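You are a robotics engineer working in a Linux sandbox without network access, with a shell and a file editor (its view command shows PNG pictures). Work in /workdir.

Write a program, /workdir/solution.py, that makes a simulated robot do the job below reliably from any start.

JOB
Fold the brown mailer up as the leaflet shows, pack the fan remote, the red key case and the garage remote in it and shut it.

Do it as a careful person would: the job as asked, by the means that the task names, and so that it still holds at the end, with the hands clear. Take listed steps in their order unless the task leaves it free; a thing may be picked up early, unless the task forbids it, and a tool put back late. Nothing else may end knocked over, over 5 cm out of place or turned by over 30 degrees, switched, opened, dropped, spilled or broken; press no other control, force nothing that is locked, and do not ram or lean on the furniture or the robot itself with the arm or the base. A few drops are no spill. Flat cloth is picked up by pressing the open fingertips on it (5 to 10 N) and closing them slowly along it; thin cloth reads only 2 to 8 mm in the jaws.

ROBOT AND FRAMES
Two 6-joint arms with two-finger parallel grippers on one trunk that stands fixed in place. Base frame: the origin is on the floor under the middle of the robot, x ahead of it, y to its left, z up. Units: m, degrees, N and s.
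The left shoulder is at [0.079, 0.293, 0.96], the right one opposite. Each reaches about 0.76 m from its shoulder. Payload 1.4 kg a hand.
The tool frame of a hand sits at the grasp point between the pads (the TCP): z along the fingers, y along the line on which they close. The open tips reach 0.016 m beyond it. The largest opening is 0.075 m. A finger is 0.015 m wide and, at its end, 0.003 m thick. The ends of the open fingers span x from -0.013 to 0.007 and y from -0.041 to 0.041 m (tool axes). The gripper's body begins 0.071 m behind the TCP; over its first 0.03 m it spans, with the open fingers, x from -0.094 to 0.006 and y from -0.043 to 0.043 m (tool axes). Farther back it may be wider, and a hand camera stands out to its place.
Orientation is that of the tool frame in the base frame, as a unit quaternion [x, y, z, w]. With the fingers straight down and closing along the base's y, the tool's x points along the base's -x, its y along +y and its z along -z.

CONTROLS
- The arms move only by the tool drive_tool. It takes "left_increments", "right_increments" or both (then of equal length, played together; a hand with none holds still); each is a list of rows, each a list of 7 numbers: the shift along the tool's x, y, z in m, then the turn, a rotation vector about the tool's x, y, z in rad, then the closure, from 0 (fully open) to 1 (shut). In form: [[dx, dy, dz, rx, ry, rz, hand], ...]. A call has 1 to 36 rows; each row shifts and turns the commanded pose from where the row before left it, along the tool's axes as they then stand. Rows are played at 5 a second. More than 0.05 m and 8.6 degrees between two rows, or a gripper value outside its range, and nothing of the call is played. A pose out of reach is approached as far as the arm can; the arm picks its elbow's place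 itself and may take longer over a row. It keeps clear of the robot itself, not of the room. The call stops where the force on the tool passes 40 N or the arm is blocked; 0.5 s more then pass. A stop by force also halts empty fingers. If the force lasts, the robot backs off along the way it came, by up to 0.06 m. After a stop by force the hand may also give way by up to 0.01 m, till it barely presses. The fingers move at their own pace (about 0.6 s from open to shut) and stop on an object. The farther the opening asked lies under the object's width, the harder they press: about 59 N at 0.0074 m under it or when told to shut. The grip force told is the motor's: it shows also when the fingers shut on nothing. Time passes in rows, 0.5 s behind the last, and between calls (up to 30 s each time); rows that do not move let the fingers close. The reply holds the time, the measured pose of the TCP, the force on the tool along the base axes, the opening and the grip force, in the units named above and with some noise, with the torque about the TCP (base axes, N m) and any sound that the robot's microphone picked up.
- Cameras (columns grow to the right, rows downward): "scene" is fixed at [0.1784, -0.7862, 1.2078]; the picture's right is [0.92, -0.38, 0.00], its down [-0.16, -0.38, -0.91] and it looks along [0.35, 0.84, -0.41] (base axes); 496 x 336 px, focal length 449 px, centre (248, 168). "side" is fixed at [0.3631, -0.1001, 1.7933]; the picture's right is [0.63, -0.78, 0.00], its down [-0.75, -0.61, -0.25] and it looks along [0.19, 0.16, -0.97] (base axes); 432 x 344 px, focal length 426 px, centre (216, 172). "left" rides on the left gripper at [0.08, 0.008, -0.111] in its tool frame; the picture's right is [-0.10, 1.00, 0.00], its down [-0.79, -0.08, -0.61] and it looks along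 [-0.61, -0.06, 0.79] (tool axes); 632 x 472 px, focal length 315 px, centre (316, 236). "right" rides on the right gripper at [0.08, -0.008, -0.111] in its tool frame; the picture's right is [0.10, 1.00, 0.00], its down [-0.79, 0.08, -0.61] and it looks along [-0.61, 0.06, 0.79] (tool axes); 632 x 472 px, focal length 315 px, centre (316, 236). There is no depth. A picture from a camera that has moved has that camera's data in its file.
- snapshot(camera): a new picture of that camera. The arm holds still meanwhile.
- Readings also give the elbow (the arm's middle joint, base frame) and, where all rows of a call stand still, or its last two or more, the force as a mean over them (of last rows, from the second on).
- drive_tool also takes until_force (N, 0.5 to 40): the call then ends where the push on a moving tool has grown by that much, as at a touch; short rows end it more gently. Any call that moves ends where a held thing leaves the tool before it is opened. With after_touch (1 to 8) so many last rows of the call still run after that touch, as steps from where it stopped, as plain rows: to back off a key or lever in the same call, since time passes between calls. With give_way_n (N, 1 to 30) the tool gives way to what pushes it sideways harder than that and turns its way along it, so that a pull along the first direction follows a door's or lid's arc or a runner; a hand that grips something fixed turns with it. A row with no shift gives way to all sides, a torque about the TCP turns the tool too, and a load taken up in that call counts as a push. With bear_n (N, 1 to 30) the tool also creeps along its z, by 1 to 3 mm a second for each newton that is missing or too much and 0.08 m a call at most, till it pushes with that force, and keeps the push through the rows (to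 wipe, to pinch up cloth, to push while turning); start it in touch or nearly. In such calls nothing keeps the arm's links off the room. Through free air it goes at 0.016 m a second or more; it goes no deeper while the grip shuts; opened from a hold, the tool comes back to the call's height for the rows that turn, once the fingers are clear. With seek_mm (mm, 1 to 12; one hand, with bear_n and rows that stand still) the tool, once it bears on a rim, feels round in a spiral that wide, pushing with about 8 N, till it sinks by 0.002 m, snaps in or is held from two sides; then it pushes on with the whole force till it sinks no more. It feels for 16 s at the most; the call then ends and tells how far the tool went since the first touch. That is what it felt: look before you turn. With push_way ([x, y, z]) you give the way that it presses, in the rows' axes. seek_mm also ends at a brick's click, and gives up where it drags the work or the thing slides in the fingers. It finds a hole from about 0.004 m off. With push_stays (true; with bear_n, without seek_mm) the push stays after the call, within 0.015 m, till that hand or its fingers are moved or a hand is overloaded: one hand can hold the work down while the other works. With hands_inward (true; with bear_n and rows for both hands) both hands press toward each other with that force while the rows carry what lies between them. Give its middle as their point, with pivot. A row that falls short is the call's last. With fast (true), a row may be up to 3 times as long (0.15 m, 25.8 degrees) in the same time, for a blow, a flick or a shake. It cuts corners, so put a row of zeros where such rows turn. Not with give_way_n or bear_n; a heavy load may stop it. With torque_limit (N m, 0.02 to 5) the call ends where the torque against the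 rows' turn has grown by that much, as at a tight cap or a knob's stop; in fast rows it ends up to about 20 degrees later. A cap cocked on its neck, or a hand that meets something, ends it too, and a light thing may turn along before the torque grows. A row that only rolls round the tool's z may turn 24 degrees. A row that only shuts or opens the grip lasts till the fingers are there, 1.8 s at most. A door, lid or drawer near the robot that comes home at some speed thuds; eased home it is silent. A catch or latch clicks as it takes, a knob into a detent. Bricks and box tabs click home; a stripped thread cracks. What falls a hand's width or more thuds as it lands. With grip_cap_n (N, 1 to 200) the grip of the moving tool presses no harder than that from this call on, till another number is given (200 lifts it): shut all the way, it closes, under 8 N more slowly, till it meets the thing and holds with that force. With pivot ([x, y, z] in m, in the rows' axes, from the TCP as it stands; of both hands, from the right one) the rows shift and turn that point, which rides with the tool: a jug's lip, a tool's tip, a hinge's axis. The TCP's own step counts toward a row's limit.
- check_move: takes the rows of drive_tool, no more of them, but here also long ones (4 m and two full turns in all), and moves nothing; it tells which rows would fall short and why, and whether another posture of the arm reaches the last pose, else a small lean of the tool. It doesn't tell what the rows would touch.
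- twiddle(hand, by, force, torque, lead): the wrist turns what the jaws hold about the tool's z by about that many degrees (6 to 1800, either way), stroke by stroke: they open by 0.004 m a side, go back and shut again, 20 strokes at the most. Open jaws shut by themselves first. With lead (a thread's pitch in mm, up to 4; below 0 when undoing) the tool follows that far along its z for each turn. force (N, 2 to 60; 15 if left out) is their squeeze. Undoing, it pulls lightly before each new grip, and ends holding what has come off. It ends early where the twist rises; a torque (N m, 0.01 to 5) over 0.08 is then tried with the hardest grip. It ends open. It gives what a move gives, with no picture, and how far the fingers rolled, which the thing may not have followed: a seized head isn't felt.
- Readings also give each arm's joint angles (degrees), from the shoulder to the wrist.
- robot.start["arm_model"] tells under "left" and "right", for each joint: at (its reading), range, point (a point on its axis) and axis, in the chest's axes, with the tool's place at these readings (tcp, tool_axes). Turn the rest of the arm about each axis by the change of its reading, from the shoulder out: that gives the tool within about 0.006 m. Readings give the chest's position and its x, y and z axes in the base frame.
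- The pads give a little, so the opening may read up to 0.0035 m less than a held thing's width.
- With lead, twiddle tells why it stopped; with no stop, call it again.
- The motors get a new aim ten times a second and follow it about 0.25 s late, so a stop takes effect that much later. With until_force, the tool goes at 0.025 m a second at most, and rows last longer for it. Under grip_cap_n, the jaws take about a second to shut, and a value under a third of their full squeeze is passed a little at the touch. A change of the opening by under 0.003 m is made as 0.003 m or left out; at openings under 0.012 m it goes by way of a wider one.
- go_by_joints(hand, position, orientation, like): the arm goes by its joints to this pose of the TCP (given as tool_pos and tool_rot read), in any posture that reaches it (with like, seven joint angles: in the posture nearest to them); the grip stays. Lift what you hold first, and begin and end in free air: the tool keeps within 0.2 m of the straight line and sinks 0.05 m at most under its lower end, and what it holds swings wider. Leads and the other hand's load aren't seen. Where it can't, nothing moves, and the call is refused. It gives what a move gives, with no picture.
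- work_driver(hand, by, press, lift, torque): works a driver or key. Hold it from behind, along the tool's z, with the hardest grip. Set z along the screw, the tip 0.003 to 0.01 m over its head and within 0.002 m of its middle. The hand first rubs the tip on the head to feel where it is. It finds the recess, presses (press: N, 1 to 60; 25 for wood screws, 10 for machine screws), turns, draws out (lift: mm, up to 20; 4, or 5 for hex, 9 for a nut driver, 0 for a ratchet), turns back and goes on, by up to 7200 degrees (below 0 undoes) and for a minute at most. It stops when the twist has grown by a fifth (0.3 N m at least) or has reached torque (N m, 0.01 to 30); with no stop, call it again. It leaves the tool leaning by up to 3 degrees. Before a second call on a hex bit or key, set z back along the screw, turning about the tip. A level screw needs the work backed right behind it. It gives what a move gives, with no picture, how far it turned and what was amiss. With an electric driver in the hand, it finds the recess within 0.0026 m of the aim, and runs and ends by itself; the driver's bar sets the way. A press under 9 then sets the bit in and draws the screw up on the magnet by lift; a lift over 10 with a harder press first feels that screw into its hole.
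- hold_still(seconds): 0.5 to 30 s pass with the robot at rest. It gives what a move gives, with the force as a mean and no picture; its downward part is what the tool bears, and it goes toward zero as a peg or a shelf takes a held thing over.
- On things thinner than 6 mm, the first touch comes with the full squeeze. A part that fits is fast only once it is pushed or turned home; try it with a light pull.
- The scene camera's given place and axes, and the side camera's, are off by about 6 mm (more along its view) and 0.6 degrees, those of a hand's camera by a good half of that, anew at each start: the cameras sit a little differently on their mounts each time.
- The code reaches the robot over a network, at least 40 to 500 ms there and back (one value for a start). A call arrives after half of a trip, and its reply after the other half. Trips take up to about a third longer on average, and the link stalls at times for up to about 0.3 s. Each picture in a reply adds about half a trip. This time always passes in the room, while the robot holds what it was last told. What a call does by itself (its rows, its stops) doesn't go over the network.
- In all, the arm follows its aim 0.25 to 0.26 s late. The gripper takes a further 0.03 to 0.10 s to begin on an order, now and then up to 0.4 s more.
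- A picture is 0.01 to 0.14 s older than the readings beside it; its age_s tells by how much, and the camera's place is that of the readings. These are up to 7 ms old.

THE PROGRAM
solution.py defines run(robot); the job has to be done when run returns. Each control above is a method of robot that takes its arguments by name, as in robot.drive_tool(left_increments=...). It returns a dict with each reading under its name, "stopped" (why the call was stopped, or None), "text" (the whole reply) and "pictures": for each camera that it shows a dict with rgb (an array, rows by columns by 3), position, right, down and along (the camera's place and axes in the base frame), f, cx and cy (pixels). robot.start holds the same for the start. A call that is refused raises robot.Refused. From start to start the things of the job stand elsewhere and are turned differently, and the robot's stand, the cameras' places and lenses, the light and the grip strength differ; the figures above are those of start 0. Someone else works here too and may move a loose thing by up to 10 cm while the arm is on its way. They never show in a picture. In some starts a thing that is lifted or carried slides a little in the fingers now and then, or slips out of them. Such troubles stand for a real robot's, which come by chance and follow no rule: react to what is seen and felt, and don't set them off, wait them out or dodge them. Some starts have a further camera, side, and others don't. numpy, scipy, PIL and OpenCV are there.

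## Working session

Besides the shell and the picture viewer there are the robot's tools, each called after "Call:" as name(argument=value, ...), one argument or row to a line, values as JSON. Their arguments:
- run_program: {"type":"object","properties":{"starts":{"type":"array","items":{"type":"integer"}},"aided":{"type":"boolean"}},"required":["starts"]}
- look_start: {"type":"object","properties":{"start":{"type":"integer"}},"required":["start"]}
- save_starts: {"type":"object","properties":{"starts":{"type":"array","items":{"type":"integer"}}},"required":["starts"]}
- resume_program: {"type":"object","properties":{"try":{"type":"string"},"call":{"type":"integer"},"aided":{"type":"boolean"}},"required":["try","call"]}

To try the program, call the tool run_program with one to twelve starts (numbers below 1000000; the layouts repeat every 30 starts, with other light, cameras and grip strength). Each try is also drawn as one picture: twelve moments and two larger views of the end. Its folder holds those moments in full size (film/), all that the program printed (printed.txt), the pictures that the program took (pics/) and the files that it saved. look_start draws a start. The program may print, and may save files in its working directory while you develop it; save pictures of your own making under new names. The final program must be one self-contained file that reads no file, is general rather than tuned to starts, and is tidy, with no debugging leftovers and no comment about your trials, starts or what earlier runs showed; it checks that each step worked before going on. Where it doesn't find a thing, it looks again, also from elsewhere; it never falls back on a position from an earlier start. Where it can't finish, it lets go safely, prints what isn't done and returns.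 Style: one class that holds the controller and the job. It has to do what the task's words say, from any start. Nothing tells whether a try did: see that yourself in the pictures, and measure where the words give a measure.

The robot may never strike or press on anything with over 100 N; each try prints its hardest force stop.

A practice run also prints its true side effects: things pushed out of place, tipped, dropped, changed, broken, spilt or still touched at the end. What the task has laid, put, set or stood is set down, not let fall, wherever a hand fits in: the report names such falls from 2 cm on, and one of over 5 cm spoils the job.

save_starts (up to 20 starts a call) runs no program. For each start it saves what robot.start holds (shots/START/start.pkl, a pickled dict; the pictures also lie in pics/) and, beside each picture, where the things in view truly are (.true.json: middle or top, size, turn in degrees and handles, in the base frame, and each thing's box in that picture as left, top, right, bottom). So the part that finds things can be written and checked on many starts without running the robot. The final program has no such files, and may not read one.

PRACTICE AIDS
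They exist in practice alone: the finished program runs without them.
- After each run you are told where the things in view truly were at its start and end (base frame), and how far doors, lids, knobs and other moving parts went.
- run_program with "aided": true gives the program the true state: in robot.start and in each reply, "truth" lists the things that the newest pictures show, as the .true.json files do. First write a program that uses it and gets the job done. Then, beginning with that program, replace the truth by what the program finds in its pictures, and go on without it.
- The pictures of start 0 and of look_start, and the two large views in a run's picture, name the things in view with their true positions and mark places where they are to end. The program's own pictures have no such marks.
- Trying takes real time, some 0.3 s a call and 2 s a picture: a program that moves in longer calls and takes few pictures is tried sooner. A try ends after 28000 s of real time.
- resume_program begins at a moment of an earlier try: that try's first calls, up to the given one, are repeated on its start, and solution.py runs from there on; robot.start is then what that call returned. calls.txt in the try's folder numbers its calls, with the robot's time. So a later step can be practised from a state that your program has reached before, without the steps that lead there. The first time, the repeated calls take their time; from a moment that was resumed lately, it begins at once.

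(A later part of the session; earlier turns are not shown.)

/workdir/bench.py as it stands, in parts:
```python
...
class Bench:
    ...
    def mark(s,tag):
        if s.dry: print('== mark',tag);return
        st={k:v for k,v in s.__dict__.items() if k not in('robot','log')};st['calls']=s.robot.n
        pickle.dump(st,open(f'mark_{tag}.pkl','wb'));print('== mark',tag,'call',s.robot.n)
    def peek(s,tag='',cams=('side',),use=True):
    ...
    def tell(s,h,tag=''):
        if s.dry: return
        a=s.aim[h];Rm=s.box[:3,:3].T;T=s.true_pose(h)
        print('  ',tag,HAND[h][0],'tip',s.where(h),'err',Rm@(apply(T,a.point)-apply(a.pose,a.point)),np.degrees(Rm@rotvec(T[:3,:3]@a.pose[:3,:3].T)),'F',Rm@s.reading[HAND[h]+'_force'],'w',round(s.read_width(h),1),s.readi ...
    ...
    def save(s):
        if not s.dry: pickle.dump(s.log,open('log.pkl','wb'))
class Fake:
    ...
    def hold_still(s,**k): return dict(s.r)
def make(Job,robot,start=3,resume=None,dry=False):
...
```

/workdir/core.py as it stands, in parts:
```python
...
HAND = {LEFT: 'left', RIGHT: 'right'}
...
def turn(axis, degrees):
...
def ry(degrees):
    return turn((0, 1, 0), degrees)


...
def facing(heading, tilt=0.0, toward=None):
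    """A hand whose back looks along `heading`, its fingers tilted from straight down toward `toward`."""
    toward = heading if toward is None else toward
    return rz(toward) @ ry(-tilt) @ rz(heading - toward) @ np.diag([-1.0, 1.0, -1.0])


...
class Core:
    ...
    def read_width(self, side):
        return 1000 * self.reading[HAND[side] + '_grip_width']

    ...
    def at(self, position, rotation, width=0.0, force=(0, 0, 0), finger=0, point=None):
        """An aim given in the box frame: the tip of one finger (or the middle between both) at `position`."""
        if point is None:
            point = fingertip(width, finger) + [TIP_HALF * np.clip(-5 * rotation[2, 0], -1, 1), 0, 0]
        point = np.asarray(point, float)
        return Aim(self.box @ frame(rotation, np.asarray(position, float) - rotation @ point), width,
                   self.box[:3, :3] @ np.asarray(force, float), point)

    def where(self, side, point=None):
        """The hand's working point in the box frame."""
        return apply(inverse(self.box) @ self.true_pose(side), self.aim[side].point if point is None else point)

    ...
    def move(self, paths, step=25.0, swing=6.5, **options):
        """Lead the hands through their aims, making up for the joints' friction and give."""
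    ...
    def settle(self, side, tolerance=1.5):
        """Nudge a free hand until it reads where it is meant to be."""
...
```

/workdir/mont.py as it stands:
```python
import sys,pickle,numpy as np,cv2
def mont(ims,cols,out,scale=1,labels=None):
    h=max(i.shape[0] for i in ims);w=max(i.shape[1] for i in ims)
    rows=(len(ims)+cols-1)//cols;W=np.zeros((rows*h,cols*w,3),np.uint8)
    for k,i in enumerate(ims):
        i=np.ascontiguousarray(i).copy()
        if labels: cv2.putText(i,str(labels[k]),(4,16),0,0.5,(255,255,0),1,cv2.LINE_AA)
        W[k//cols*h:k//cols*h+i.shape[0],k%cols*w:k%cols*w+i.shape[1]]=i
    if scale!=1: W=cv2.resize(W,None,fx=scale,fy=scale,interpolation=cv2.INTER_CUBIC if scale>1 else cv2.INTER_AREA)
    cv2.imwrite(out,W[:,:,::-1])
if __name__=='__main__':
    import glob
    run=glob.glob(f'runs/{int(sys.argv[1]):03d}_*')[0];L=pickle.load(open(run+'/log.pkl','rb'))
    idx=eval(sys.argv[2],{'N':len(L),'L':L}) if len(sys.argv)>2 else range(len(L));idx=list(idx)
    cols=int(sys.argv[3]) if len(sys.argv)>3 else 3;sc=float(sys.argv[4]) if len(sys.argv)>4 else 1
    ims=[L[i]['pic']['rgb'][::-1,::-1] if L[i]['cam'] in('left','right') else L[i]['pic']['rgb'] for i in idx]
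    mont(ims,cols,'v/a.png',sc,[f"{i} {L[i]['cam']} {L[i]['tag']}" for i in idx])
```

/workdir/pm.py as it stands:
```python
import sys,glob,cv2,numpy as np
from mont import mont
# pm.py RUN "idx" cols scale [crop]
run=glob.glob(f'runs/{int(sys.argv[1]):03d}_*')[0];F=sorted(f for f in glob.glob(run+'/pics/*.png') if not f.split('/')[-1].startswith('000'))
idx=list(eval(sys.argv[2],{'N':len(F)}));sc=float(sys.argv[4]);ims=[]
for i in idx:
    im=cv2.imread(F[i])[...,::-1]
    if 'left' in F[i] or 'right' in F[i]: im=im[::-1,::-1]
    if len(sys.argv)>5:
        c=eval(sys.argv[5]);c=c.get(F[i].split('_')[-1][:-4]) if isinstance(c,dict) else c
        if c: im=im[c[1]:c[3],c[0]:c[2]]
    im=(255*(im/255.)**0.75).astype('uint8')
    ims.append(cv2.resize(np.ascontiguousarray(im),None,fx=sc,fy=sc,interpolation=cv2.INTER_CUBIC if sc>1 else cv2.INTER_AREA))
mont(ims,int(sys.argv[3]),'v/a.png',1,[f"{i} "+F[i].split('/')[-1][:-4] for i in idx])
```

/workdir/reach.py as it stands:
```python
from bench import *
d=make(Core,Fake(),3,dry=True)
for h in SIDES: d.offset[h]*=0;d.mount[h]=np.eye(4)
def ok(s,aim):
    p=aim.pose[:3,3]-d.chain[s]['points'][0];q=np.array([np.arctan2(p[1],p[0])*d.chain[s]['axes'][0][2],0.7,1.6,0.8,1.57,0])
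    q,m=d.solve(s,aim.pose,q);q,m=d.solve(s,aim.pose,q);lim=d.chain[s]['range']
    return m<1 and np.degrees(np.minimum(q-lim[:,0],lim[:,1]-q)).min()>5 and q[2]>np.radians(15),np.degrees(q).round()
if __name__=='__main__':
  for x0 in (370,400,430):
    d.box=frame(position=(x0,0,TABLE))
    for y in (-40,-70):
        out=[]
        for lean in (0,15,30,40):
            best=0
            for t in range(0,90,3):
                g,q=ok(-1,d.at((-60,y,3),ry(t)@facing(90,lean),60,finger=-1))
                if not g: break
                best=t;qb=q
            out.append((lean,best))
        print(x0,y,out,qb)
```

```bash
cd /workdir && head -14 runs/015_start3/printed.txt; python3 pm.py 15 "[5,12]" 2 3 "(190,170,450,310)"
```

```text
    r tip [ 39.4 -55.    2.3] err [-0.6 -5.  -0.7] [-0.9  0.4  0.5] F [ 0.   1.4 13.2] w 74.7 0.1
   67 r tip [ 39.3 -59.7   2.1] err [-0.7 -5.7 -0.9] [-1.1  0.4  0.5] F [ 1.3 -1.1 13.4] w 67.3 2.5
   cap r tip [ 39.4 -59.2   2.1] err [-0.6 -5.2 -0.9] [-1.1  0.3  0.6] F [ 0.9 -0.9 12.9] w 64.4 6.2
   0 r tip [ 41.2 -58.9   2.1] err [ 1.2  1.6 -0.9] [ 0.3 -0.6  0.3] F [ 1.3 -2.   9.1] w 64.4 6.7
  [1] a0 t 19.4 FW2 | M [0.42, -0.046, 0.742] -88.0 0
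   5 r tip [ 41.2 -57.4   2.3] err [ 1.2  3.1 -0.7] [ 0.8 -0.6  0.3] F [ 1.3 -2.7  8.8] w 64.0 6.0
  [2] a5 t 21.3 FW6 | M [0.42, -0.046, 0.741] -88.0 0
   12 r tip [ 41.5 -56.8   2.3] err [ 1.5  3.7 -0.7] [ 0.9 -0.6  0.4] F [ 0.7 -4.   9.9] w 64.0 4.2
  [3] a12 t 23.5 FW13 | M [0.42, -0.046, 0.741] -88.0 0
   20 r tip [ 39.7 -53.9   0.5] err [-0.3  6.6 -2.5] [1.2 0.1 0.6] F [ 2.3 -0.7  9.6] w 50.3 0.1
  [4] a20 t 26.0  | M [0.418, -0.046, 0.742] -88.0 0
  [6] rel t 30.1  | M [0.418, -0.046, 0.742] -88.0 0
    r tip [ 53.  -54.1   2.7] err [-2.  -4.1 -0.3] [-1.1  0.2  0.6] F [-0.7  1.2 17.5] w 74.7 0.0
   67 r tip [ 53.9 -61.7   1.5] err [-1.1 -7.7 -1.5] [-2.   0.5  0.5] F [-0.6  1.2 16.2] w 66.2 0.0
```

View /workdir/v/a.png

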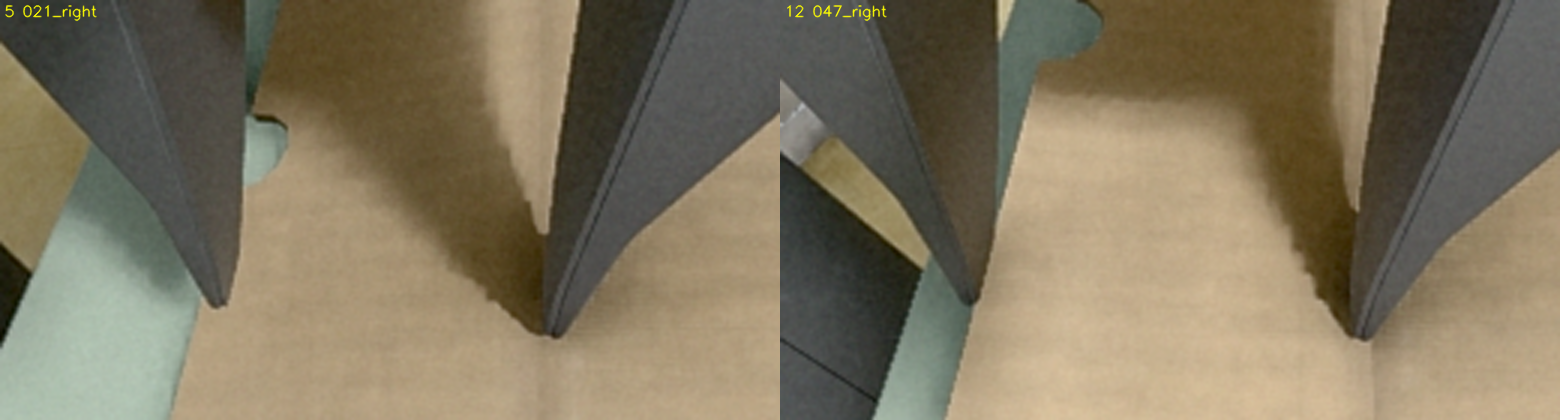

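```bash
cd /workdir && cat > solution.py <<'EOF'
import sys; sys.path.insert(0,'/workdir')
from bench import *
def run(robot,dry=False):
    d=make(Core,robot,3,dry=dry)
    try: job(d)
    finally: d.save()
def pinch(d,s,R,finger,spot,inward,end,N=14,cap=14,a0=-2.5,shut=50):
    "inner finger lands at spot; inward = unit vector from the edge to the crease"
    inward=np.array(inward,float);axis=np.cross([0,0,1],inward);mid=np.array([*spot,0])-39*inward
    def both(w,z,F=0): return d.at(mid+[0,0,z],turn(axis,a0)@R,w,(0,0,-F))
    d.move({s:both(75,25)},grip_cap_n=200)
    d.move({s:both(75,7)},step=12);d.settle(s)
    d.move({s:[both(75,-1),both(75,0.5,N)]},step=4);o=d.where(s)-mid
    d.move({s:[both(shut,0.5,N)]*7},grip_cap_n=cap)
    w=d.read_width(s);f=d.reading[HAND[s]+'_grasp_force'];p=d.where(s,d.at(mid,R,w,finger=finger).point)
    def a(tilt,F=N,cw=shut): return d.at((p[0],p[1],2),turn(axis,tilt)@R,w,(0,0,-F),finger)._replace(width=cw)
    d.move({s:[a(a0),a(end)]},swing=3)
    print('   land',o,'w',round(w,1),f,'p',p,'-> w',round(d.read_width(s),1),d.reading[HAND[s]+'_grasp_force'],end='')
    d.peek('pinched')
    d.move({s:[a(0),a(0,0),a(0,0,75),a(0,0,75),both(75,25)]},grip_cap_n=200)
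def job(d):
    d.move({1:d.at((-50,220,150),facing(-30,20))});rng=np.random.default_rng(1)
    for lean,cap,N in [(0,14,14),(30,14,14),(0,20,14),(30,20,14),(30,12,10),(15,12,10),(30,25,20),(30,10,18),(0,10,10),(30,40,14)]:
        print(lean,cap,N,end='')
        pinch(d,-1,facing(90,lean),-1,(-52+rng.uniform(-2,2),rng.uniform(-65,-40)),(1,0,0),19,N,cap,-2.5+rng.uniform(-1,1))
        d.peek('rel')
if __name__=='__main__': run(Fake(),True)
EOF
python3 solution.py | grep WARN | head -5
```

```text
(no output)
```

Call:
run_program(
  starts=[3],
  aided=true,
)

```text
start 3: the program ran to its end; ended at 197 s after 97 calls; force stops 1, the hardest at 40 N; side effects: none; picture: runs/019_start3/film.png
truly, at the start (base frame, m): brown mailer middle [0.422, -0.046, 0.741], turned -88.0 degrees; fan remote middle [0.529, 0.18, 0.748], turned -78.0 degrees; brown mailer inside top [0.426, -0.046, 0.743], turned -88.0 degrees; red key case middle [0.342, -0.4, 0.748], turned 69.0 degrees; garage remote middle [0.316, 0.246, 0.748], turned 164.0 degrees; brown mailer right front ear middle [0.337, -0.165, 0.741], turned to -0.0 degrees (shut 90.0, open 0.0); brown mailer front wall middle [0.332, -0.049, 0.741], turned to 0.0 degrees (shut 90.0, open 0.0); brown mailer left front ear middle [0.328, 0.067, 0.741], turned to -0.0 degrees (shut 90.0, open 0.0); brown mailer right outer wall middle [0.427, -0.171, 0.741], turned to -0.0 degrees (shut 90.0, open 0.0); brown mailer right wall top middle [0.428, -0.206, 0.741], turned to 0.0 degrees (shut 90.0, open 0.0); brown mailer left wall top middle [0.416, 0.114, 0.741], turned to 0.0 degrees (shut 90.0, open 0.0); brown mailer left outer wall middle [0.417, 0.079, 0.741], turned to -0.0 degrees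 (shut 90.0, open 0.0); brown mailer left inner wall middle [0.415, 0.148, 0.741], turned to 0.0 degrees (shut 90.0, open 0.0); brown mailer right inner wall middle [0.429, -0.24, 0.741], turned to 0.0 degrees (shut 90.0, open 0.0); brown mailer right back ear middle [0.515, -0.159, 0.741], turned to 0.0 degrees (shut 90.0, open 0.0); brown mailer back wall middle [0.513, -0.042, 0.741], turned to -0.0 degrees (shut 90.0, open 0.0)
truly, at the end (base frame, m): brown mailer middle [0.437, -0.038, 0.742], turned -86.0 degrees; fan remote middle [0.529, 0.18, 0.748], turned -78.0 degrees; brown mailer inside top [0.441, -0.038, 0.743], turned -86.0 degrees; red key case middle [0.342, -0.4, 0.748], turned 69.0 degrees; garage remote middle [0.316, 0.246, 0.748], turned 164.0 degrees; brown mailer right front ear middle [0.358, -0.16, 0.751], turned to 0.3 degrees (shut 90.0, open 0.0); brown mailer front wall middle [0.349, -0.044, 0.751], turned to 17.8 degrees (shut 90.0, open 0.0); brown mailer right outer wall middle [0.446, -0.163, 0.742], turned to 0.0 degrees (shut 90.0, open 0.0); brown mailer right wall top middle [0.448, -0.197, 0.742], turned to -0.0 degrees (shut 90.0, open 0.0); brown mailer right inner wall middle [0.451, -0.232, 0.742], turned to -0.0 degrees (shut 90.0, open 0.0); brown mailer left inner wall middle [0.424, 0.156, 0.742], turned to -0.0 degrees (shut 90.0, open 0.0); brown mailer left wall top middle [0.426, 0.122, 0.742], turned to -0.0 degrees (shut 90.0, open 0.0); brown mailer left front ear middle [0.342, 0.072, 0.751], turned to 0.2 degrees (shut 90.0, open 0.0); brown mailer right back ear middle [0.534, -0.148, 0.742], turned to 0.0 degrees (shut 90.0, open 0.0); brown mailer left outer wall middle [0.429, 0.087, 0.742], turned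 to 0.0 degrees (shut 90.0, open 0.0); brown mailer back wall middle [0.528, -0.032, 0.742], turned to -0.0 degrees (shut 90.0, open 0.0)
truly, parts that move: brown mailer right front ear turns from 90 (shut) to 0 (open) degrees: -0 at the start, -0 to 0.3 on the way, 0.3 at the end; brown mailer front wall turns from 90 (shut) to 0 (open) degrees: 0 at the start, 0 to 38.8 on the way, 17.8 at the end; brown mailer left front ear turns from 90 (shut) to 0 (open) degrees: -0 at the start, -0 to 0.2 on the way, 0.2 at the end; brown mailer right outer wall turns from 90 (shut) to 0 (open) degrees: -0 at the start, -0 to 0.7 on the way, 0 at the end; brown mailer right wall top turns from 90 (shut) to 0 (open) degrees: 0 at the start, 0 to 0 on the way, -0 at the end; brown mailer left wall top turns from 90 (shut) to 0 (open) degrees: 0 at the start, 0 to 0 on the way, -0 at the end; brown mailer left outer wall turns from 90 (shut) to 0 (open) degrees: -0 at the start, -0 to 0.2 on the way, 0 at the end; brown mailer left inner wall turns from 90 (shut) to 0 (open) degrees: 0 at the start, 0 to 0 on the way, -0 at the end
  [0] start t 0.0  | ([0.422, -0.046, 0.741], 2.0, 0)
0 14 14   land [-2.3  0.3  1.6] w 57.7 8.8 p [-65.9 -41.8   2.2] -> w 56.6 12.3  [1] pinched t 19.0 FW20 | ([0.42, -0.046, 0.741], 2.0, 0)
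  [2] rel t 22.6 FW4 | ([0.412, -0.048, 0.742], 1.0, 0)
30 14 14   land [-4.5 -1.3  2.4] w 61.4 11.5 p [-64.1 -58.6   2.9] -> w 58.8 16.1  [3] pinched t 41.8 FW24 | ([0.41, -0.048, 0.741], 1.0, 0)
  [4] rel t 45.4 FW6 | ([0.421, -0.046, 0.742], 3.0, 0)
0 20 14   land [-0.8  1.8  1.3] w 59.6 16.2 p [-63.1 -54.8   2.1] -> w 59.6 16.6  [5] pinched t 62.2 FW26 | ([0.42, -0.046, 0.741], 2.0, 0)
  STOP 29 stopped in row 2 (right hand): the held thing left the tool; the commanded pose is now the measured one
  [6] rel t 64.2 FW5 | ([0.423, -0.045, 0.742], 3.0, 0)
30 20 14   land [-0.1  2.   2.2] w 57.0 16.0 p [-66.5 -45.1   2.8] -> w 55.5 17.0  [7] pinched t 82.6 FW28 | ([0.422, -0.044, 0.741], 4.0, 0)
  [8] rel t 86.2 FW9 | ([0.432, -0.04, 0.742], 5.0, 0)
30 12 10   land [-0.8  0.1  2.8] w 59.6 8.8 p [-63.9 -45.4   3.5] -> w 58.5 12.5  [9] pinched t 103.8 FW30 | ([0.43, -0.041, 0.741], 5.0, 0)
  [10] rel t 107.2 FW11 | ([0.433, -0.04, 0.742], 5.0, 0)
15 12 10   land [-0.4  0.5  2.4] w 59.6 6.9 p [-62.4 -61.6   3.1] -> w 57.7 11.9  [11] pinched t 122.9 FW32 | ([0.432, -0.04, 0.741], 5.0, 0)
  [12] rel t 126.2 FW12 | ([0.433, -0.04, 0.742], 5.0, 0)
30 25 20   land [-1.3  0.5  0.5] w 58.5 20.5 p [-67.4 -58.2   1.2] -> w 56.6 26.5  [13] pinched t 142.4 FW33 | ([0.431, -0.04, 0.741], 5.0, 0)
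  [14] rel t 146.4 FW13 | ([0.433, -0.04, 0.742], 5.0, 0)
30 10 18   land [0.1 1.1 1. ] w 65.5 9.8 p [-60.1 -52.6   1.5] -> w 60.3 8.3  [15] pinched t 163.1 FW34 | ([0.431, -0.04, 0.741], 5.0, 0)
  [16] rel t 166.9 FW15 | ([0.434, -0.039, 0.742], 5.0, 0)
0 10 10   land [0.4 2.5 1.7] w 58.8 10.0 p [-60.9 -44.7   2.8] -> w 58.5 6.5  [17] pinched t 179.7 FW36 | ([0.433, -0.039, 0.741], 4.0, 0)
  STOP 87 stopped in row 2 (right hand): the held thing left the tool; the commanded pose is now the measured one
  [18] rel t 181.6 FW30 | ([0.434, -0.039, 0.742], 5.0, 0)
30 40 14  STOP 93 stopped in row 1 (right hand): the force on the tool passed its limit at 40 N (the readings are from after the stop); the commanded pose is now the measured one
   land [1.  1.  1.4] w 61.8 0.3 p [-56.  -57.2   6.4] -> w 53.6 16.0  [19] pinched t 192.6 FW39 | ([0.436, -0.038, 0.741], 4.0, 0)
  [20] rel t 196.2 FW18 | ([0.437, -0.038, 0.742], 4.0, 0)
```

```bash
cd /workdir
cat > solution.py <<'EOF'
import sys; sys.path.insert(0,'/workdir')
from bench import *
def run(robot,dry=False):
    d=make(Core,robot,3,dry=dry)
    try: job(d)
    finally: d.save()
def pinch(d,s,R,finger,spot,inward,end,N=13,cap=15,a0=-2.5,shut=50):
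    "inner finger lands at spot; inward = unit vector from the edge to the crease"
    inward=np.array(inward,float);axis=np.cross([0,0,1],inward);mid=np.array([*spot,0])-39*inward
    def both(w,z,F=0): return d.at(mid+[0,0,z],turn(axis,a0)@R,w,(0,0,-F))
    d.move({s:both(75,35)},grip_cap_n=200)
    d.move({s:both(75,7)},step=12);d.settle(s)
    d.move({s:[both(75,-1),both(75,0.5,N)]},step=4);o=d.where(s)-mid
    d.move({s:[both(shut,0.5,N)]*7},grip_cap_n=cap)
    w=d.read_width(s);f=d.reading[HAND[s]+'_grasp_force'];p=d.where(s,d.at(mid,R,w,finger=finger).point)
    def a(tilt,F=N,cw=shut,z=2): return d.at((p[0],p[1],z),turn(axis,tilt)@R,w,(0,0,-F),finger)._replace(width=cw)
    d.move({s:[a(a0),a(end)]},swing=3)
    print('   land',o,'w',round(w,1),f,'p',p,'-> w',round(d.read_width(s),1),d.reading[HAND[s]+'_grasp_force'],end='')
    d.peek('pinched')
    d.move({s:[a(end,N/2,75)]*3},grip_cap_n=200)
    d.move({s:[a(end,0,75),a(end,0,75,30),a(0,0,75,65)]})
def hold(d,s,x=0,y=35,w=50,N=15,tilt=35):
    R=facing(-90*s,tilt)
    d.move({s:d.at((x,s*y,40),R,w)})
    d.move({s:[d.at((x,s*y,10),R,w),d.at((x,s*y,1),R,w),d.at((x,s*y,2),R,w,(0,0,-N))]},step=6);d.tell(s,'hold')
def job(d):
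    d.move({1:d.at((-50,220,150),facing(-30,20))})
    pinch(d,-1,facing(90,30),-1,(-51,-55),(1,0,0),45)
    d.peek('rel');d.mark('front1')
    def hook(x,z,t): return d.at((x,-62,z),ry(-t)@facing(90,30),75,finger=1)
    d.move({-1:[hook(-137,60,20),hook(-134,9,20)]});d.settle(-1)
    hold(d,1,x=-5)
    def arc(a):
        r,b=np.interp(a,[60,100],[62,50]),np.interp(a,[60,100],[7,3]);t=np.radians(a)
        return hook(-59-r*np.cos(t)-b*np.sin(t),2+r*np.sin(t)-b*np.cos(t),float(np.interp(a,[0,70,110],[20,20,0])))
    d.move({-1:hook(-120,10,20)},step=4);d.tell(-1)
    cur=20
    for a in (45,70,90,115,140,160):
        d.move({-1:[arc(x) for x in np.linspace(cur,a,2+int((a-cur)/6))]},step=12);d.tell(-1,f'at {a}')
        d.peek(f'at{a}',('side','scene'))
        cur=max(20,a-45)
        d.move({-1:[arc(x) for x in np.linspace(a,cur,6)]},step=12)
        d.peek(f'rel{a}',('side',))
    d.reading=d.robot.hold_still(seconds=20);d.peek('later',('side','scene'))
if __name__=='__main__': run(Fake(),True)
EOF
python3 solution.py | grep WARN | head -5
```

```text
  WARN 6 touch r RFE 2 fing-1
  WARN 7 touch r RFE -1 fing-1; touch r FW -1 fing-1; touch r RO 2 fing-1
  WARN 8 touch r FW -1 fing-1; touch r RFE -1 fing-1; touch r RO 2 fing-1
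```

Call:
run_program(
  starts=[3],
  aided=true,
)

```text
start 3: the program ran to its end; ended at 101 s after 52 calls; force stops 0; side effects: parcel is still touched; picture: runs/020_start3/film.png
truly, at the start (base frame, m): brown mailer middle [0.422, -0.046, 0.741], turned -88.0 degrees; fan remote middle [0.529, 0.18, 0.748], turned -78.0 degrees; brown mailer inside top [0.426, -0.046, 0.743], turned -88.0 degrees; red key case middle [0.342, -0.4, 0.748], turned 69.0 degrees; garage remote middle [0.316, 0.246, 0.748], turned 164.0 degrees; brown mailer right front ear middle [0.337, -0.165, 0.741], turned to -0.0 degrees (shut 90.0, open 0.0); brown mailer front wall middle [0.332, -0.049, 0.741], turned to 0.0 degrees (shut 90.0, open 0.0); brown mailer left front ear middle [0.328, 0.067, 0.741], turned to -0.0 degrees (shut 90.0, open 0.0); brown mailer right outer wall middle [0.427, -0.171, 0.741], turned to -0.0 degrees (shut 90.0, open 0.0); brown mailer right wall top middle [0.428, -0.206, 0.741], turned to 0.0 degrees (shut 90.0, open 0.0); brown mailer left wall top middle [0.416, 0.114, 0.741], turned to 0.0 degrees (shut 90.0, open 0.0); brown mailer left outer wall middle [0.417, 0.079, 0.741], turned to -0.0 degrees (shut 90.0, open 0.0); brown mailer left inner wall middle [0.415, 0.148, 0.741], turned to 0.0 degrees (shut 90.0, open 0.0); brown mailer right inner wall middle [0.429, -0.24, 0.741], turned to 0.0 degrees (shut 90.0, open 0.0); brown mailer right back ear middle [0.515, -0.159, 0.741], turned to 0.0 degrees (shut 90.0, open 0.0); brown mailer back wall middle [0.513, -0.042, 0.741], turned to -0.0 degrees (shut 90.0, open 0.0)
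truly, at the end (base frame, m): brown mailer middle [0.419, -0.046, 0.741], turned -88.0 degrees; fan remote middle [0.529, 0.18, 0.748], turned -78.0 degrees; brown mailer inside top [0.423, -0.046, 0.743], turned -88.0 degrees; red key case middle [0.342, -0.4, 0.748], turned 69.0 degrees; garage remote middle [0.316, 0.246, 0.748], turned 164.0 degrees; brown mailer right outer wall middle [0.424, -0.171, 0.742], turned to 0.0 degrees (shut 90.0, open 0.0); brown mailer left outer wall middle [0.415, 0.079, 0.742], turned to 0.0 degrees (shut 90.0, open 0.0); brown mailer front wall middle [0.329, -0.049, 0.742], turned to 0.0 degrees (shut 90.0, open 0.0); brown mailer back wall middle [0.51, -0.043, 0.741], turned to -0.0 degrees (shut 90.0, open 0.0); brown mailer right wall top middle [0.425, -0.206, 0.742], turned to -0.0 degrees (shut 90.0, open 0.0); brown mailer left front ear middle [0.326, 0.067, 0.742], turned to 0.0 degrees (shut 90.0, open 0.0); brown mailer right front ear middle [0.334, -0.165, 0.742], turned to 0.0 degrees (shut 90.0, open 0.0); brown mailer right back ear middle [0.513, -0.159, 0.742], turned to 0.0 degrees (shut 90.0, open 0.0); brown mailer left wall top middle [0.414, 0.114, 0.742], turned to -0.0 degrees (shut 90.0, open 0.0); brown mailer left back ear middle [0.505, 0.073, 0.742], turned to 0.0 degrees (shut 90.0, open 0.0); brown mailer right inner wall middle [0.426, -0.24, 0.742], turned to -0.0 degrees (shut 90.0, open 0.0)
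truly, parts that move: brown mailer right front ear turns from 90 (shut) to 0 (open) degrees: -0 at the start, -0 to -0 on the way, 0 at the end; brown mailer front wall turns from 90 (shut) to 0 (open) degrees: 0 at the start, 0 to 0.1 on the way, 0 at the end; brown mailer left front ear turns from 90 (shut) to 0 (open) degrees: -0 at the start, -0 to -0 on the way, 0 at the end; brown mailer right outer wall turns from 90 (shut) to 0 (open) degrees: -0 at the start, -0 to -0 on the way, 0 at the end; brown mailer right wall top turns from 90 (shut) to 0 (open) degrees: 0 at the start, 0 to 0 on the way, -0 at the end; brown mailer left wall top turns from 90 (shut) to 0 (open) degrees: 0 at the start, 0 to 0 on the way, -0 at the end; brown mailer left outer wall turns from 90 (shut) to 0 (open) degrees: -0 at the start, -0 to -0 on the way, 0 at the end; brown mailer left inner wall turns from 90 (shut) to 0 (open) degrees: 0 at the start, 0 to 0 on the way, -0 at the end
  [0] start t 0.0  | ([0.422, -0.046, 0.741], 2.0, 0)
   land [-2.4 -0.   2.2] w 61.4 10.1 p [-64.  -55.9   3.1] -> w 49.2 0.1  [1] pinched t 22.3  | ([0.42, -0.046, 0.742], 2.0, 0)
  [2] rel t 27.7  | ([0.42, -0.046, 0.742], 2.0, 0)
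== mark front1 call 12
   hold l tip [-7.7 37.5  2.2] err [-2.7  2.5  0.2] [ 0.8  0.2 -0.1] F [ 1.8 -0.7 14.2] w 50.3 0.0
    r tip [-119.1  -62.     8.7] err [ 0.9 -0.  -1.3] [ 0.1 -0.1 -0.2] F [-3.1  0.3  0.8] w 75.1 0.0
   at 45 r tip [-106.4  -62.    41.4] err [ 1.4 -0.   0.5] [-0.2 -0.2 -0.2] F [-1.2  1.  -2.5] w 75.1 0.1
  [4] at45 t 43.4  | ([0.42, -0.046, 0.741], 2.0, 0)
  [5] rel45 t 46.1  | ([0.42, -0.046, 0.741], 2.0, 0)
   at 70 r tip [-83.2 -61.3  54.9] err [ 1.6  0.7 -0.5] [ 0.1 -0.2 -0.3] F [-2.  -0.6  0.3] w 75.1 0.0
  [7] at70 t 49.3  | ([0.42, -0.046, 0.741], 2.0, 0)
  [8] rel70 t 52.1  | ([0.42, -0.046, 0.741], 2.0, 0)
   at 90 r tip [-61.4 -62.7  55.4] err [ 1.6 -0.7  0.4] [-0.2 -0.5 -0.1] F [-3.8 -1.2  0.2] w 75.1 0.1
  [10] at90 t 55.7  | ([0.42, -0.046, 0.741], 2.0, 0)
  [11] rel90 t 58.9  | ([0.42, -0.046, 0.741], 2.0, 0)
   at 115 r tip [-38.8 -63.5  49.1] err [ 1.8 -1.5  0.6] [ 0.1 -0.3 -0.2] F [-3.7 -0.5  0.4] w 75.1 0.0
  [13] at115 t 62.7  | ([0.42, -0.046, 0.741], 2.0, 0)
  [14] rel115 t 65.9  | ([0.42, -0.046, 0.741], 2.0, 0)
   at 140 r tip [-20.4 -62.5  37.3] err [ 2.2 -0.5  0.8] [-0.  -0.5 -0. ] F [-2.3 -1.2  0.7] w 75.1 0.0
  [16] at140 t 69.7  | ([0.419, -0.046, 0.741], 2.0, 0)
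  [17] rel140 t 72.4  | ([0.419, -0.046, 0.741], 2.0, 0)
   at 160 r tip [-11.3 -63.2  21.3] err [ 1.7 -1.2 -0.6] [-0.1 -0.1 -0.1] F [-6.5 -1.4  1.4] w 75.1 0.1
  [19] at160 t 76.1  | ([0.419, -0.046, 0.741], 2.0, 0)
  [20] rel160 t 78.9  | ([0.419, -0.046, 0.741], 2.0, 0)
  [22] later t 100.1  | ([0.419, -0.046, 0.741], 2.0, 0)
```

```bash
cd /workdir && cp solution.py old/front_exp.py && cat > solution.py <<'EOF'
import sys; sys.path.insert(0,'/workdir')
from bench import *
def run(robot,dry=False):
    d=make(Core,robot,3,dry=dry)
    try: job(d)
    finally: d.save()
def pinch(d,s,R,finger,spot,inward,end,N=13,cap=15,a0=-2.5,shut=50,share=0.2):
    "inner finger lands at spot; inward = unit vector from the edge to the crease"
    inward=np.array(inward,float);axis=np.cross([0,0,1],inward);mid=np.array([*spot,0])-39*inward
    def both(w,z,F=0): return d.at(mid+[0,0,z],turn(axis,a0)@R,w,(0,0,-F))
    d.move({s:both(75,20)},grip_cap_n=200)
    d.move({s:both(75,7)},step=12);d.settle(s)
    d.move({s:[both(75,-1),both(75,0.5,N)]},step=4);o=d.where(s)-mid
    d.move({s:[both(shut,0.5,N)]*6},grip_cap_n=cap);w0=d.read_width(s)
    k=both(shut,0.5,N);k=k._replace(point=k.point+[0,finger*60*(0.5-share),0])
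    d.move({s:[k]*5})
    w=d.read_width(s);f=d.reading[HAND[s]+'_grasp_force'];p=d.where(s,d.at(mid,R,w,finger=finger).point);p2=d.where(s,d.at(mid,R,w,finger=-finger).point)
    def a(tilt,F=N,cw=shut,z=2): return d.at((p[0],p[1],z),turn(axis,tilt)@R,w,(0,0,-F),finger)._replace(width=cw)
    d.move({s:[a(a0),a(end)]},swing=2.5)
    print('   land',o,'w',round(w0,1),round(w,1),f,'p',p,p2[2].round(1),'-> w',round(d.read_width(s),1),d.reading[HAND[s]+'_grasp_force'],end='')
    d.peek('pinched')
    d.move({s:[a(end,N,75)]*3},grip_cap_n=200)
    d.move({s:[a(end,0,75),a(end,0,75,20)]})
def job(d):
    d.move({1:d.at((-50,220,150),facing(-30,20))});rng=np.random.default_rng(1)
    for lean,cap,N,a0 in [(30,15,13,-2.5),(30,25,13,-2.5),(30,15,13,-5),(30,25,18,-4),(15,15,13,-2.5),(15,22,13,-4),(0,15,13,-2.5),(0,22,13,-4),(-15,22,13,-4),(20,20,10,-4)]:
        print(lean,cap,N,a0,end='')
        pinch(d,-1,facing(90,lean),-1,(-51,rng.uniform(-65,-40)),(1,0,0),12,N,cap,a0)
    d.peek('rel')
if __name__=='__main__': run(Fake(),True)
EOF
python3 solution.py | grep -E "UNREACH|HANDS|PLATF" | head -5
```

```text
(no output)
```

Call:
run_program(
  starts=[3],
  aided=true,
)

```text
start 3: the program ran to its end; ended at 201 s after 113 calls; force stops 0; side effects: none; picture: runs/021_start3/film.png
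truly, at the start (base frame, m): brown mailer middle [0.422, -0.046, 0.741], turned -88.0 degrees; fan remote middle [0.529, 0.18, 0.748], turned -78.0 degrees; brown mailer inside top [0.426, -0.046, 0.743], turned -88.0 degrees; red key case middle [0.342, -0.4, 0.748], turned 69.0 degrees; garage remote middle [0.316, 0.246, 0.748], turned 164.0 degrees; brown mailer right front ear middle [0.337, -0.165, 0.741], turned to -0.0 degrees (shut 90.0, open 0.0); brown mailer front wall middle [0.332, -0.049, 0.741], turned to 0.0 degrees (shut 90.0, open 0.0); brown mailer left front ear middle [0.328, 0.067, 0.741], turned to -0.0 degrees (shut 90.0, open 0.0); brown mailer right outer wall middle [0.427, -0.171, 0.741], turned to -0.0 degrees (shut 90.0, open 0.0); brown mailer right wall top middle [0.428, -0.206, 0.741], turned to 0.0 degrees (shut 90.0, open 0.0); brown mailer left wall top middle [0.416, 0.114, 0.741], turned to 0.0 degrees (shut 90.0, open 0.0); brown mailer left outer wall middle [0.417, 0.079, 0.741], turned to -0.0 degrees (shut 90.0, open 0.0); brown mailer left inner wall middle [0.415, 0.148, 0.741], turned to 0.0 degrees (shut 90.0, open 0.0); brown mailer right inner wall middle [0.429, -0.24, 0.741], turned to 0.0 degrees (shut 90.0, open 0.0); brown mailer right back ear middle [0.515, -0.159, 0.741], turned to 0.0 degrees (shut 90.0, open 0.0); brown mailer back wall middle [0.513, -0.042, 0.741], turned to -0.0 degrees (shut 90.0, open 0.0)
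truly, at the end (base frame, m): brown mailer middle [0.413, -0.048, 0.742], turned -88.0 degrees; fan remote middle [0.529, 0.18, 0.748], turned -78.0 degrees; brown mailer inside top [0.417, -0.048, 0.743], turned -88.0 degrees; red key case middle [0.342, -0.4, 0.748], turned 69.0 degrees; garage remote middle [0.316, 0.246, 0.748], turned 164.0 degrees; brown mailer right front ear middle [0.327, -0.167, 0.742], turned to 0.1 degrees (shut 90.0, open 0.0); brown mailer front wall middle [0.323, -0.051, 0.742], turned to -0.0 degrees (shut 90.0, open 0.0); brown mailer right outer wall middle [0.417, -0.173, 0.742], turned to 0.0 degrees (shut 90.0, open 0.0); brown mailer right wall top middle [0.418, -0.208, 0.742], turned to -0.0 degrees (shut 90.0, open 0.0); brown mailer right inner wall middle [0.419, -0.242, 0.742], turned to -0.0 degrees (shut 90.0, open 0.0); brown mailer left inner wall middle [0.407, 0.146, 0.742], turned to -0.0 degrees (shut 90.0, open 0.0); brown mailer left wall top middle [0.408, 0.111, 0.742], turned to 0.0 degrees (shut 90.0, open 0.0); brown mailer left front ear middle [0.32, 0.065, 0.742], turned to 0.1 degrees (shut 90.0, open 0.0); brown mailer right back ear middle [0.506, -0.162, 0.742], turned to 0.0 degrees (shut 90.0, open 0.0); brown mailer left outer wall middle [0.409, 0.077, 0.742], turned to 0.0 degrees (shut 90.0, open 0.0); brown mailer back wall middle [0.504, -0.046, 0.742], turned to 0.0 degrees (shut 90.0, open 0.0)
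truly, parts that move: brown mailer right front ear turns from 90 (shut) to 0 (open) degrees: -0 at the start, -0 to 0.1 on the way, 0.1 at the end; brown mailer front wall turns from 90 (shut) to 0 (open) degrees: 0 at the start, 0 to 13.9 on the way, -0 at the end; brown mailer left front ear turns from 90 (shut) to 0 (open) degrees: -0 at the start, -0 to 0.1 on the way, 0.1 at the end; brown mailer right outer wall turns from 90 (shut) to 0 (open) degrees: -0 at the start, -0 to 0.1 on the way, 0 at the end; brown mailer right wall top turns from 90 (shut) to 0 (open) degrees: 0 at the start, 0 to 0 on the way, -0 at the end; brown mailer left wall top turns from 90 (shut) to 0 (open) degrees: 0 at the start, 0 to 0 on the way, 0 at the end; brown mailer left outer wall turns from 90 (shut) to 0 (open) degrees: -0 at the start, -0 to 0.1 on the way, 0 at the end; brown mailer left inner wall turns from 90 (shut) to 0 (open) degrees: 0 at the start, 0 to 0 on the way, -0 at the end
  [0] start t 0.0  | ([0.422, -0.046, 0.741], 2.0, 0)
30 15 13 -2.5   land [-3.  -1.4  2.2] w 63.3 63.3 9.5 p [-62.6 -54.7   2.7] 1.1 -> w 60.3 9.2  [1] pinched t 20.4 FW13 | ([0.42, -0.046, 0.741], 2.0, 0)
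30 25 13 -2.5   land [-5.7 -1.5  1.9] w 51.4 51.4 10.9 p [-73.3 -42.9   2.6] 1.8 -> w 49.2 0.0  [2] pinched t 40.5  | ([0.418, -0.047, 0.742], 2.0, 0)
30 15 13 -5   land [-3.6 -0.8  4. ] w 51.1 51.1 2.9 p [-75.6 -63.9   2.9] 0.8 -> w 50.3 0.1  [3] pinched t 57.8  | ([0.416, -0.047, 0.742], 2.0, 0)
30 25 18 -4   land [-6.  -2.6  2. ] w 51.8 51.8 10.6 p [-76.3 -44.    1.5] 0.1 -> w 49.6 0.0  [4] pinched t 78.1  | ([0.414, -0.047, 0.742], 2.0, 0)
15 15 13 -2.5   land [-0.6  0.6  2.2] w 56.6 56.6 10.2 p [-67.7 -57.5   2.6] 1.3 -> w 55.1 10.2  [5] pinched t 98.9 FW13 | ([0.413, -0.047, 0.741], 1.0, 0)
15 22 13 -4   land [-4.1  0.   2.9] w 51.4 51.4 2.2 p [-72.5 -55.9   2.8] 0.6 -> w 50.7 0.1  [6] pinched t 117.1  | ([0.412, -0.048, 0.742], 1.0, 0)
0 15 13 -2.5   land [-2.5  0.5  1.2] w 59.6 59.6 15.3 p [-62.3 -43.2   2.3] 0.3 -> w 59.6 15.0  [7] pinched t 138.9 FW14 | ([0.412, -0.047, 0.741], 1.0, 0)
0 22 13 -4   land [-0.1  1.6  2.5] w 52.9 52.9 13.4 p [-68.1 -53.6   2.5] 0.0 -> w 50.0 0.1  [8] pinched t 157.1  | ([0.412, -0.047, 0.742], 2.0, 0)
-15 22 13 -4   land [-0.3  3.8  2.3] w 51.4 51.4 5.0 p [-70.2 -49.2   1.9] -0.4 -> w 50.0 0.0  [9] pinched t 176.7  | ([0.412, -0.048, 0.742], 2.0, 0)
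20 20 10 -4   land [-0.1  0.5  3.9] w 51.4 51.4 6.6 p [-71.2 -65.7   3.2] 1.1 -> w 50.0 0.1  [10] pinched t 197.2  | ([0.413, -0.049, 0.742], 2.0, 0)
  [11] rel t 200.7  | ([0.413, -0.048, 0.742], 2.0, 0)
```

```bash
cd /workdir && python3 - <<'EOF'
s=open('solution.py').read()
s=s.replace("""    def both(w,z,F=0): return d.at(mid+[0,0,z],turn(axis,a0)@R,w,(0,0,-F))
""","""    def both(w,z,F=0):
        k=d.at(mid+[0,0,z],turn(axis,a0)@R,w,(0,0,-F));return k._replace(point=k.point+[0,finger*70*(0.5-share),0])
""")
s=s.replace("""    k=both(shut,0.5,N);k=k._replace(point=k.point+[0,finger*60*(0.5-share),0])
    d.move({s:[k]*5})
""","""    d.move({s:[both(shut,0.5,N)]*3})
""").replace("o=d.where(s)-mid","o=d.where(s,TIP)-mid")
i=s.index("    for lean,cap");j=s.index("    d.peek('rel')")
s=s[:i]+"""    for lean,cap,N,a0,sh in [(0,12,18,-2.5,.3),(0,12,18,-1.5,.3),(0,12,18,-4,.3),(0,10,18,-2.5,.15),(0,10,18,-4,.15),(0,14,22,-2.5,.3),(0,14,22,-4,.2),(30,12,18,-2.5,.3),(30,12,18,-4,.3),(30,14,22,-3,.3),(15,12,18,-3,.3),(0,8,14,-3,.3)]:
        print(lean,cap,N,a0,sh,end='')
        pinch(d,-1,facing(90,lean),-1,(-51,rng.uniform(-65,-40)),(1,0,0),14,N,cap,a0,45,sh)
"""+s[j:]
open('solution.py','w').write(s)
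EOF
python3 solution.py | grep -E "UNREACH|HANDS|PLATF|Error" | head -5
```

```text
(no output)
```

Call:
run_program(
  starts=[3],
  aided=true,
)

```text
start 3: the program ran to its end; ended at 279 s after 140 calls; force stops 0; side effects: none; picture: runs/022_start3/film.png
truly, at the start (base frame, m): brown mailer middle [0.422, -0.046, 0.741], turned -88.0 degrees; fan remote middle [0.529, 0.18, 0.748], turned -78.0 degrees; brown mailer inside top [0.426, -0.046, 0.743], turned -88.0 degrees; red key case middle [0.342, -0.4, 0.748], turned 69.0 degrees; garage remote middle [0.316, 0.246, 0.748], turned 164.0 degrees; brown mailer right front ear middle [0.337, -0.165, 0.741], turned to -0.0 degrees (shut 90.0, open 0.0); brown mailer front wall middle [0.332, -0.049, 0.741], turned to 0.0 degrees (shut 90.0, open 0.0); brown mailer left front ear middle [0.328, 0.067, 0.741], turned to -0.0 degrees (shut 90.0, open 0.0); brown mailer right outer wall middle [0.427, -0.171, 0.741], turned to -0.0 degrees (shut 90.0, open 0.0); brown mailer right wall top middle [0.428, -0.206, 0.741], turned to 0.0 degrees (shut 90.0, open 0.0); brown mailer left wall top middle [0.416, 0.114, 0.741], turned to 0.0 degrees (shut 90.0, open 0.0); brown mailer left outer wall middle [0.417, 0.079, 0.741], turned to -0.0 degrees (shut 90.0, open 0.0); brown mailer left inner wall middle [0.415, 0.148, 0.741], turned to 0.0 degrees (shut 90.0, open 0.0); brown mailer right inner wall middle [0.429, -0.24, 0.741], turned to 0.0 degrees (shut 90.0, open 0.0); brown mailer right back ear middle [0.515, -0.159, 0.741], turned to 0.0 degrees (shut 90.0, open 0.0); brown mailer back wall middle [0.513, -0.042, 0.741], turned to -0.0 degrees (shut 90.0, open 0.0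)
truly, at the end (base frame, m): brown mailer middle [0.399, -0.048, 0.742], turned -91.0 degrees; fan remote middle [0.529, 0.18, 0.748], turned -78.0 degrees; brown mailer inside top [0.403, -0.048, 0.743], turned -91.0 degrees; red key case middle [0.342, -0.4, 0.748], turned 69.0 degrees; garage remote middle [0.316, 0.246, 0.748], turned 164.0 degrees; brown mailer front wall middle [0.309, -0.047, 0.745], turned to 6.5 degrees (shut 90.0, open 0.0); brown mailer right front ear middle [0.309, -0.163, 0.745], turned to 0.0 degrees (shut 90.0, open 0.0); brown mailer right outer wall middle [0.398, -0.173, 0.742], turned to 0.0 degrees (shut 90.0, open 0.0); brown mailer right wall top middle [0.397, -0.208, 0.742], turned to -0.0 degrees (shut 90.0, open 0.0); brown mailer right inner wall middle [0.397, -0.242, 0.742], turned to 0.0 degrees (shut 90.0, open 0.0); brown mailer left inner wall middle [0.4, 0.146, 0.742], turned to -0.0 degrees (shut 90.0, open 0.0); brown mailer left front ear middle [0.311, 0.069, 0.745], turned to 0.0 degrees (shut 90.0, open 0.0); brown mailer left wall top middle [0.4, 0.112, 0.742], turned to 0.0 degrees (shut 90.0, open 0.0); brown mailer back wall middle [0.489, -0.049, 0.742], turned to 0.0 degrees (shut 90.0, open 0.0); brown mailer right back ear middle [0.487, -0.165, 0.742], turned to 0.0 degrees (shut 90.0, open 0.0); brown mailer left outer wall middle [0.4, 0.077, 0.742], turned to 0.0 degrees (shut 90.0, open 0.0)
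truly, parts that move: brown mailer right front ear turns from 90 (shut) to 0 (open) degrees: -0 at the start, -0 to -0 on the way, 0 at the end; brown mailer front wall turns from 90 (shut) to 0 (open) degrees: 0 at the start, 0 to 21.2 on the way, 6.5 at the end; brown mailer left front ear turns from 90 (shut) to 0 (open) degrees: -0 at the start, -0 to -0 on the way, 0 at the end; brown mailer right outer wall turns from 90 (shut) to 0 (open) degrees: -0 at the start, -0 to 0.1 on the way, 0 at the end; brown mailer right wall top turns from 90 (shut) to 0 (open) degrees: 0 at the start, 0 to 0 on the way, -0 at the end; brown mailer left wall top turns from 90 (shut) to 0 (open) degrees: 0 at the start, 0 to 0 on the way, 0 at the end; brown mailer left outer wall turns from 90 (shut) to 0 (open) degrees: -0 at the start, -0 to 0.1 on the way, 0 at the end; brown mailer left inner wall turns from 90 (shut) to 0 (open) degrees: 0 at the start, 0 to 0 on the way, -0 at the end
  [0] start t 0.0  | ([0.422, -0.046, 0.741], 2.0, 0)
0 12 18 -2.5 0.3   land [-1.6  3.6  0.7] w 66.2 66.2 9.9 p [-58.1 -49.    1.4] -0.7 -> w 46.6 0.0  [1] pinched t 24.7  | ([0.42, -0.045, 0.742], 2.0, 0)
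0 12 18 -1.5 0.3   land [0.  2.2 0.5] w 70.3 70.3 8.6 p [-52.4 -39.1   1.4] -0.7 -> w 68.8 9.4  [2] pinched t 47.9 FW18 | ([0.42, -0.045, 0.741], 2.0, 0)
0 12 18 -4 0.3   land [-4.1  0.2  1.1] w 59.9 59.9 10.5 p [-65.8 -61.2   1.7] -0.5 -> w 58.1 11.2  [3] pinched t 71.3 FW16 | ([0.418, -0.046, 0.741], 2.0, 0)
0 10 18 -2.5 0.15   land [-5.7  0.7  0.1] w 65.9 65.9 8.2 p [-60.6 -40.9   1.6] -0.5 -> w 62.5 8.4  [4] pinched t 90.8 FW16 | ([0.416, -0.046, 0.741], 1.0, 0)
0 10 18 -4 0.15   land [-2.3  2.8  1.3] w 59.9 59.9 8.0 p [-65.9 -55.2   1.5] -0.6 -> w 58.8 12.9  [5] pinched t 112.8 FW18 | ([0.414, -0.047, 0.741], 1.0, 0)
0 14 22 -2.5 0.3   land [-2.6  2.6 -0.2] w 68.8 68.4 9.9 p [-57.  -51.8   0.8] -1.3 -> w 67.3 11.8  [6] pinched t 136.2 FW20 | ([0.412, -0.047, 0.741], 1.0, 0)
0 14 22 -4 0.2   land [-5.8  0.9  0.6] w 59.9 59.9 13.0 p [-67.3 -43.5   0.7] -1.3 -> w 58.1 14.5  [7] pinched t 160.2 FW19 | ([0.409, -0.047, 0.741], 0.0, 0)
30 12 18 -2.5 0.3   land [-5.4  3.1  3.6] w 65.1 65.1 8.8 p [-62.1 -57.2   1.9] 0.6 -> w 63.3 10.2  [8] pinched t 181.9 FW20 | ([0.407, -0.047, 0.741], 0.0, 0)
30 12 18 -4 0.3   land [-8.8  1.4  4.1] w 58.5 58.5 10.2 p [-71.3 -54.3   1.8] 0.3 -> w 56.6 11.8  [9] pinched t 205.2 FW20 | ([0.404, -0.048, 0.741], 0.0, 0)
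30 14 22 -3 0.3   land [-6.6  2.4  3.1] w 63.6 63.6 8.8 p [-66.9 -67.1   0.4] -0.4 -> w 61.1 13.4  [10] pinched t 228.6 FW20 | ([0.402, -0.048, 0.742], 0.0, 0)
15 12 18 -3 0.3   land [-5.   5.8  3. ] w 60.7 60.7 11.1 p [-66.  -46.1   1.8] 0.3 -> w 58.5 16.3  [11] pinched t 251.1 FW21 | ([0.4, -0.048, 0.741], 0.0, 0)
0 8 14 -3 0.3   land [-3.1  0.4  1. ] w 65.1 65.1 5.6 p [-59.4 -50.8   2.1] -0.3 -> w 62.2 6.0  [12] pinched t 274.2 FW21 | ([0.399, -0.048, 0.741], -1.0, 0)
  [13] rel t 278.0 FW6 | ([0.399, -0.048, 0.742], -1.0, 0)
```

```bash
cd /workdir && python3 - <<'EOF'
s=open('solution.py').read()
s=s.replace("""    d.move({s:[both(shut,0.5,N)]*6},grip_cap_n=cap);w0=d.read_width(s)
    d.move({s:[both(shut,0.5,N)]*3})
""","""    d.move({s:[both(w,0.5,N) for w in (71,67,63,63,63)]});w0=d.read_width(s);print(' f0',d.reading[HAND[s]+'_grasp_force'],end='')
    d.move({s:[both(shut,0.5,N)]*4},grip_cap_n=cap)
""")
i=s.index("    for lean,cap");j=s.index("    d.peek('rel')")
s=s[:i]+"""    for lean,cap,N,a0,sh in [(0,10,15,-2.5,.25),(0,10,15,-1.5,.25),(0,10,15,-3.5,.25),(0,12,15,-2.5,.1),(0,12,18,-3.5,.1),(0,10,12,-2.5,.35),(30,10,15,-2.5,.25),(30,10,15,-3.5,.25),(30,12,18,-3,.2),(15,10,15,-2.5,.25),(15,10,15,-3.5,.25),(-15,10,15,-2.5,.25)]:
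        print(lean,cap,N,a0,sh,end='')
        pinch(d,-1,facing(90,lean),-1,(-50+rng.uniform(-2,2),rng.uniform(-65,-40)),(1,0,0),8,N,cap,a0,45,sh)
"""+s[j:]
open('solution.py','w').write(s)
EOF
python3 solution.py | grep -E "UNREACH|HANDS|PLATF|Error" | head -5
```

```text
(no output)
```

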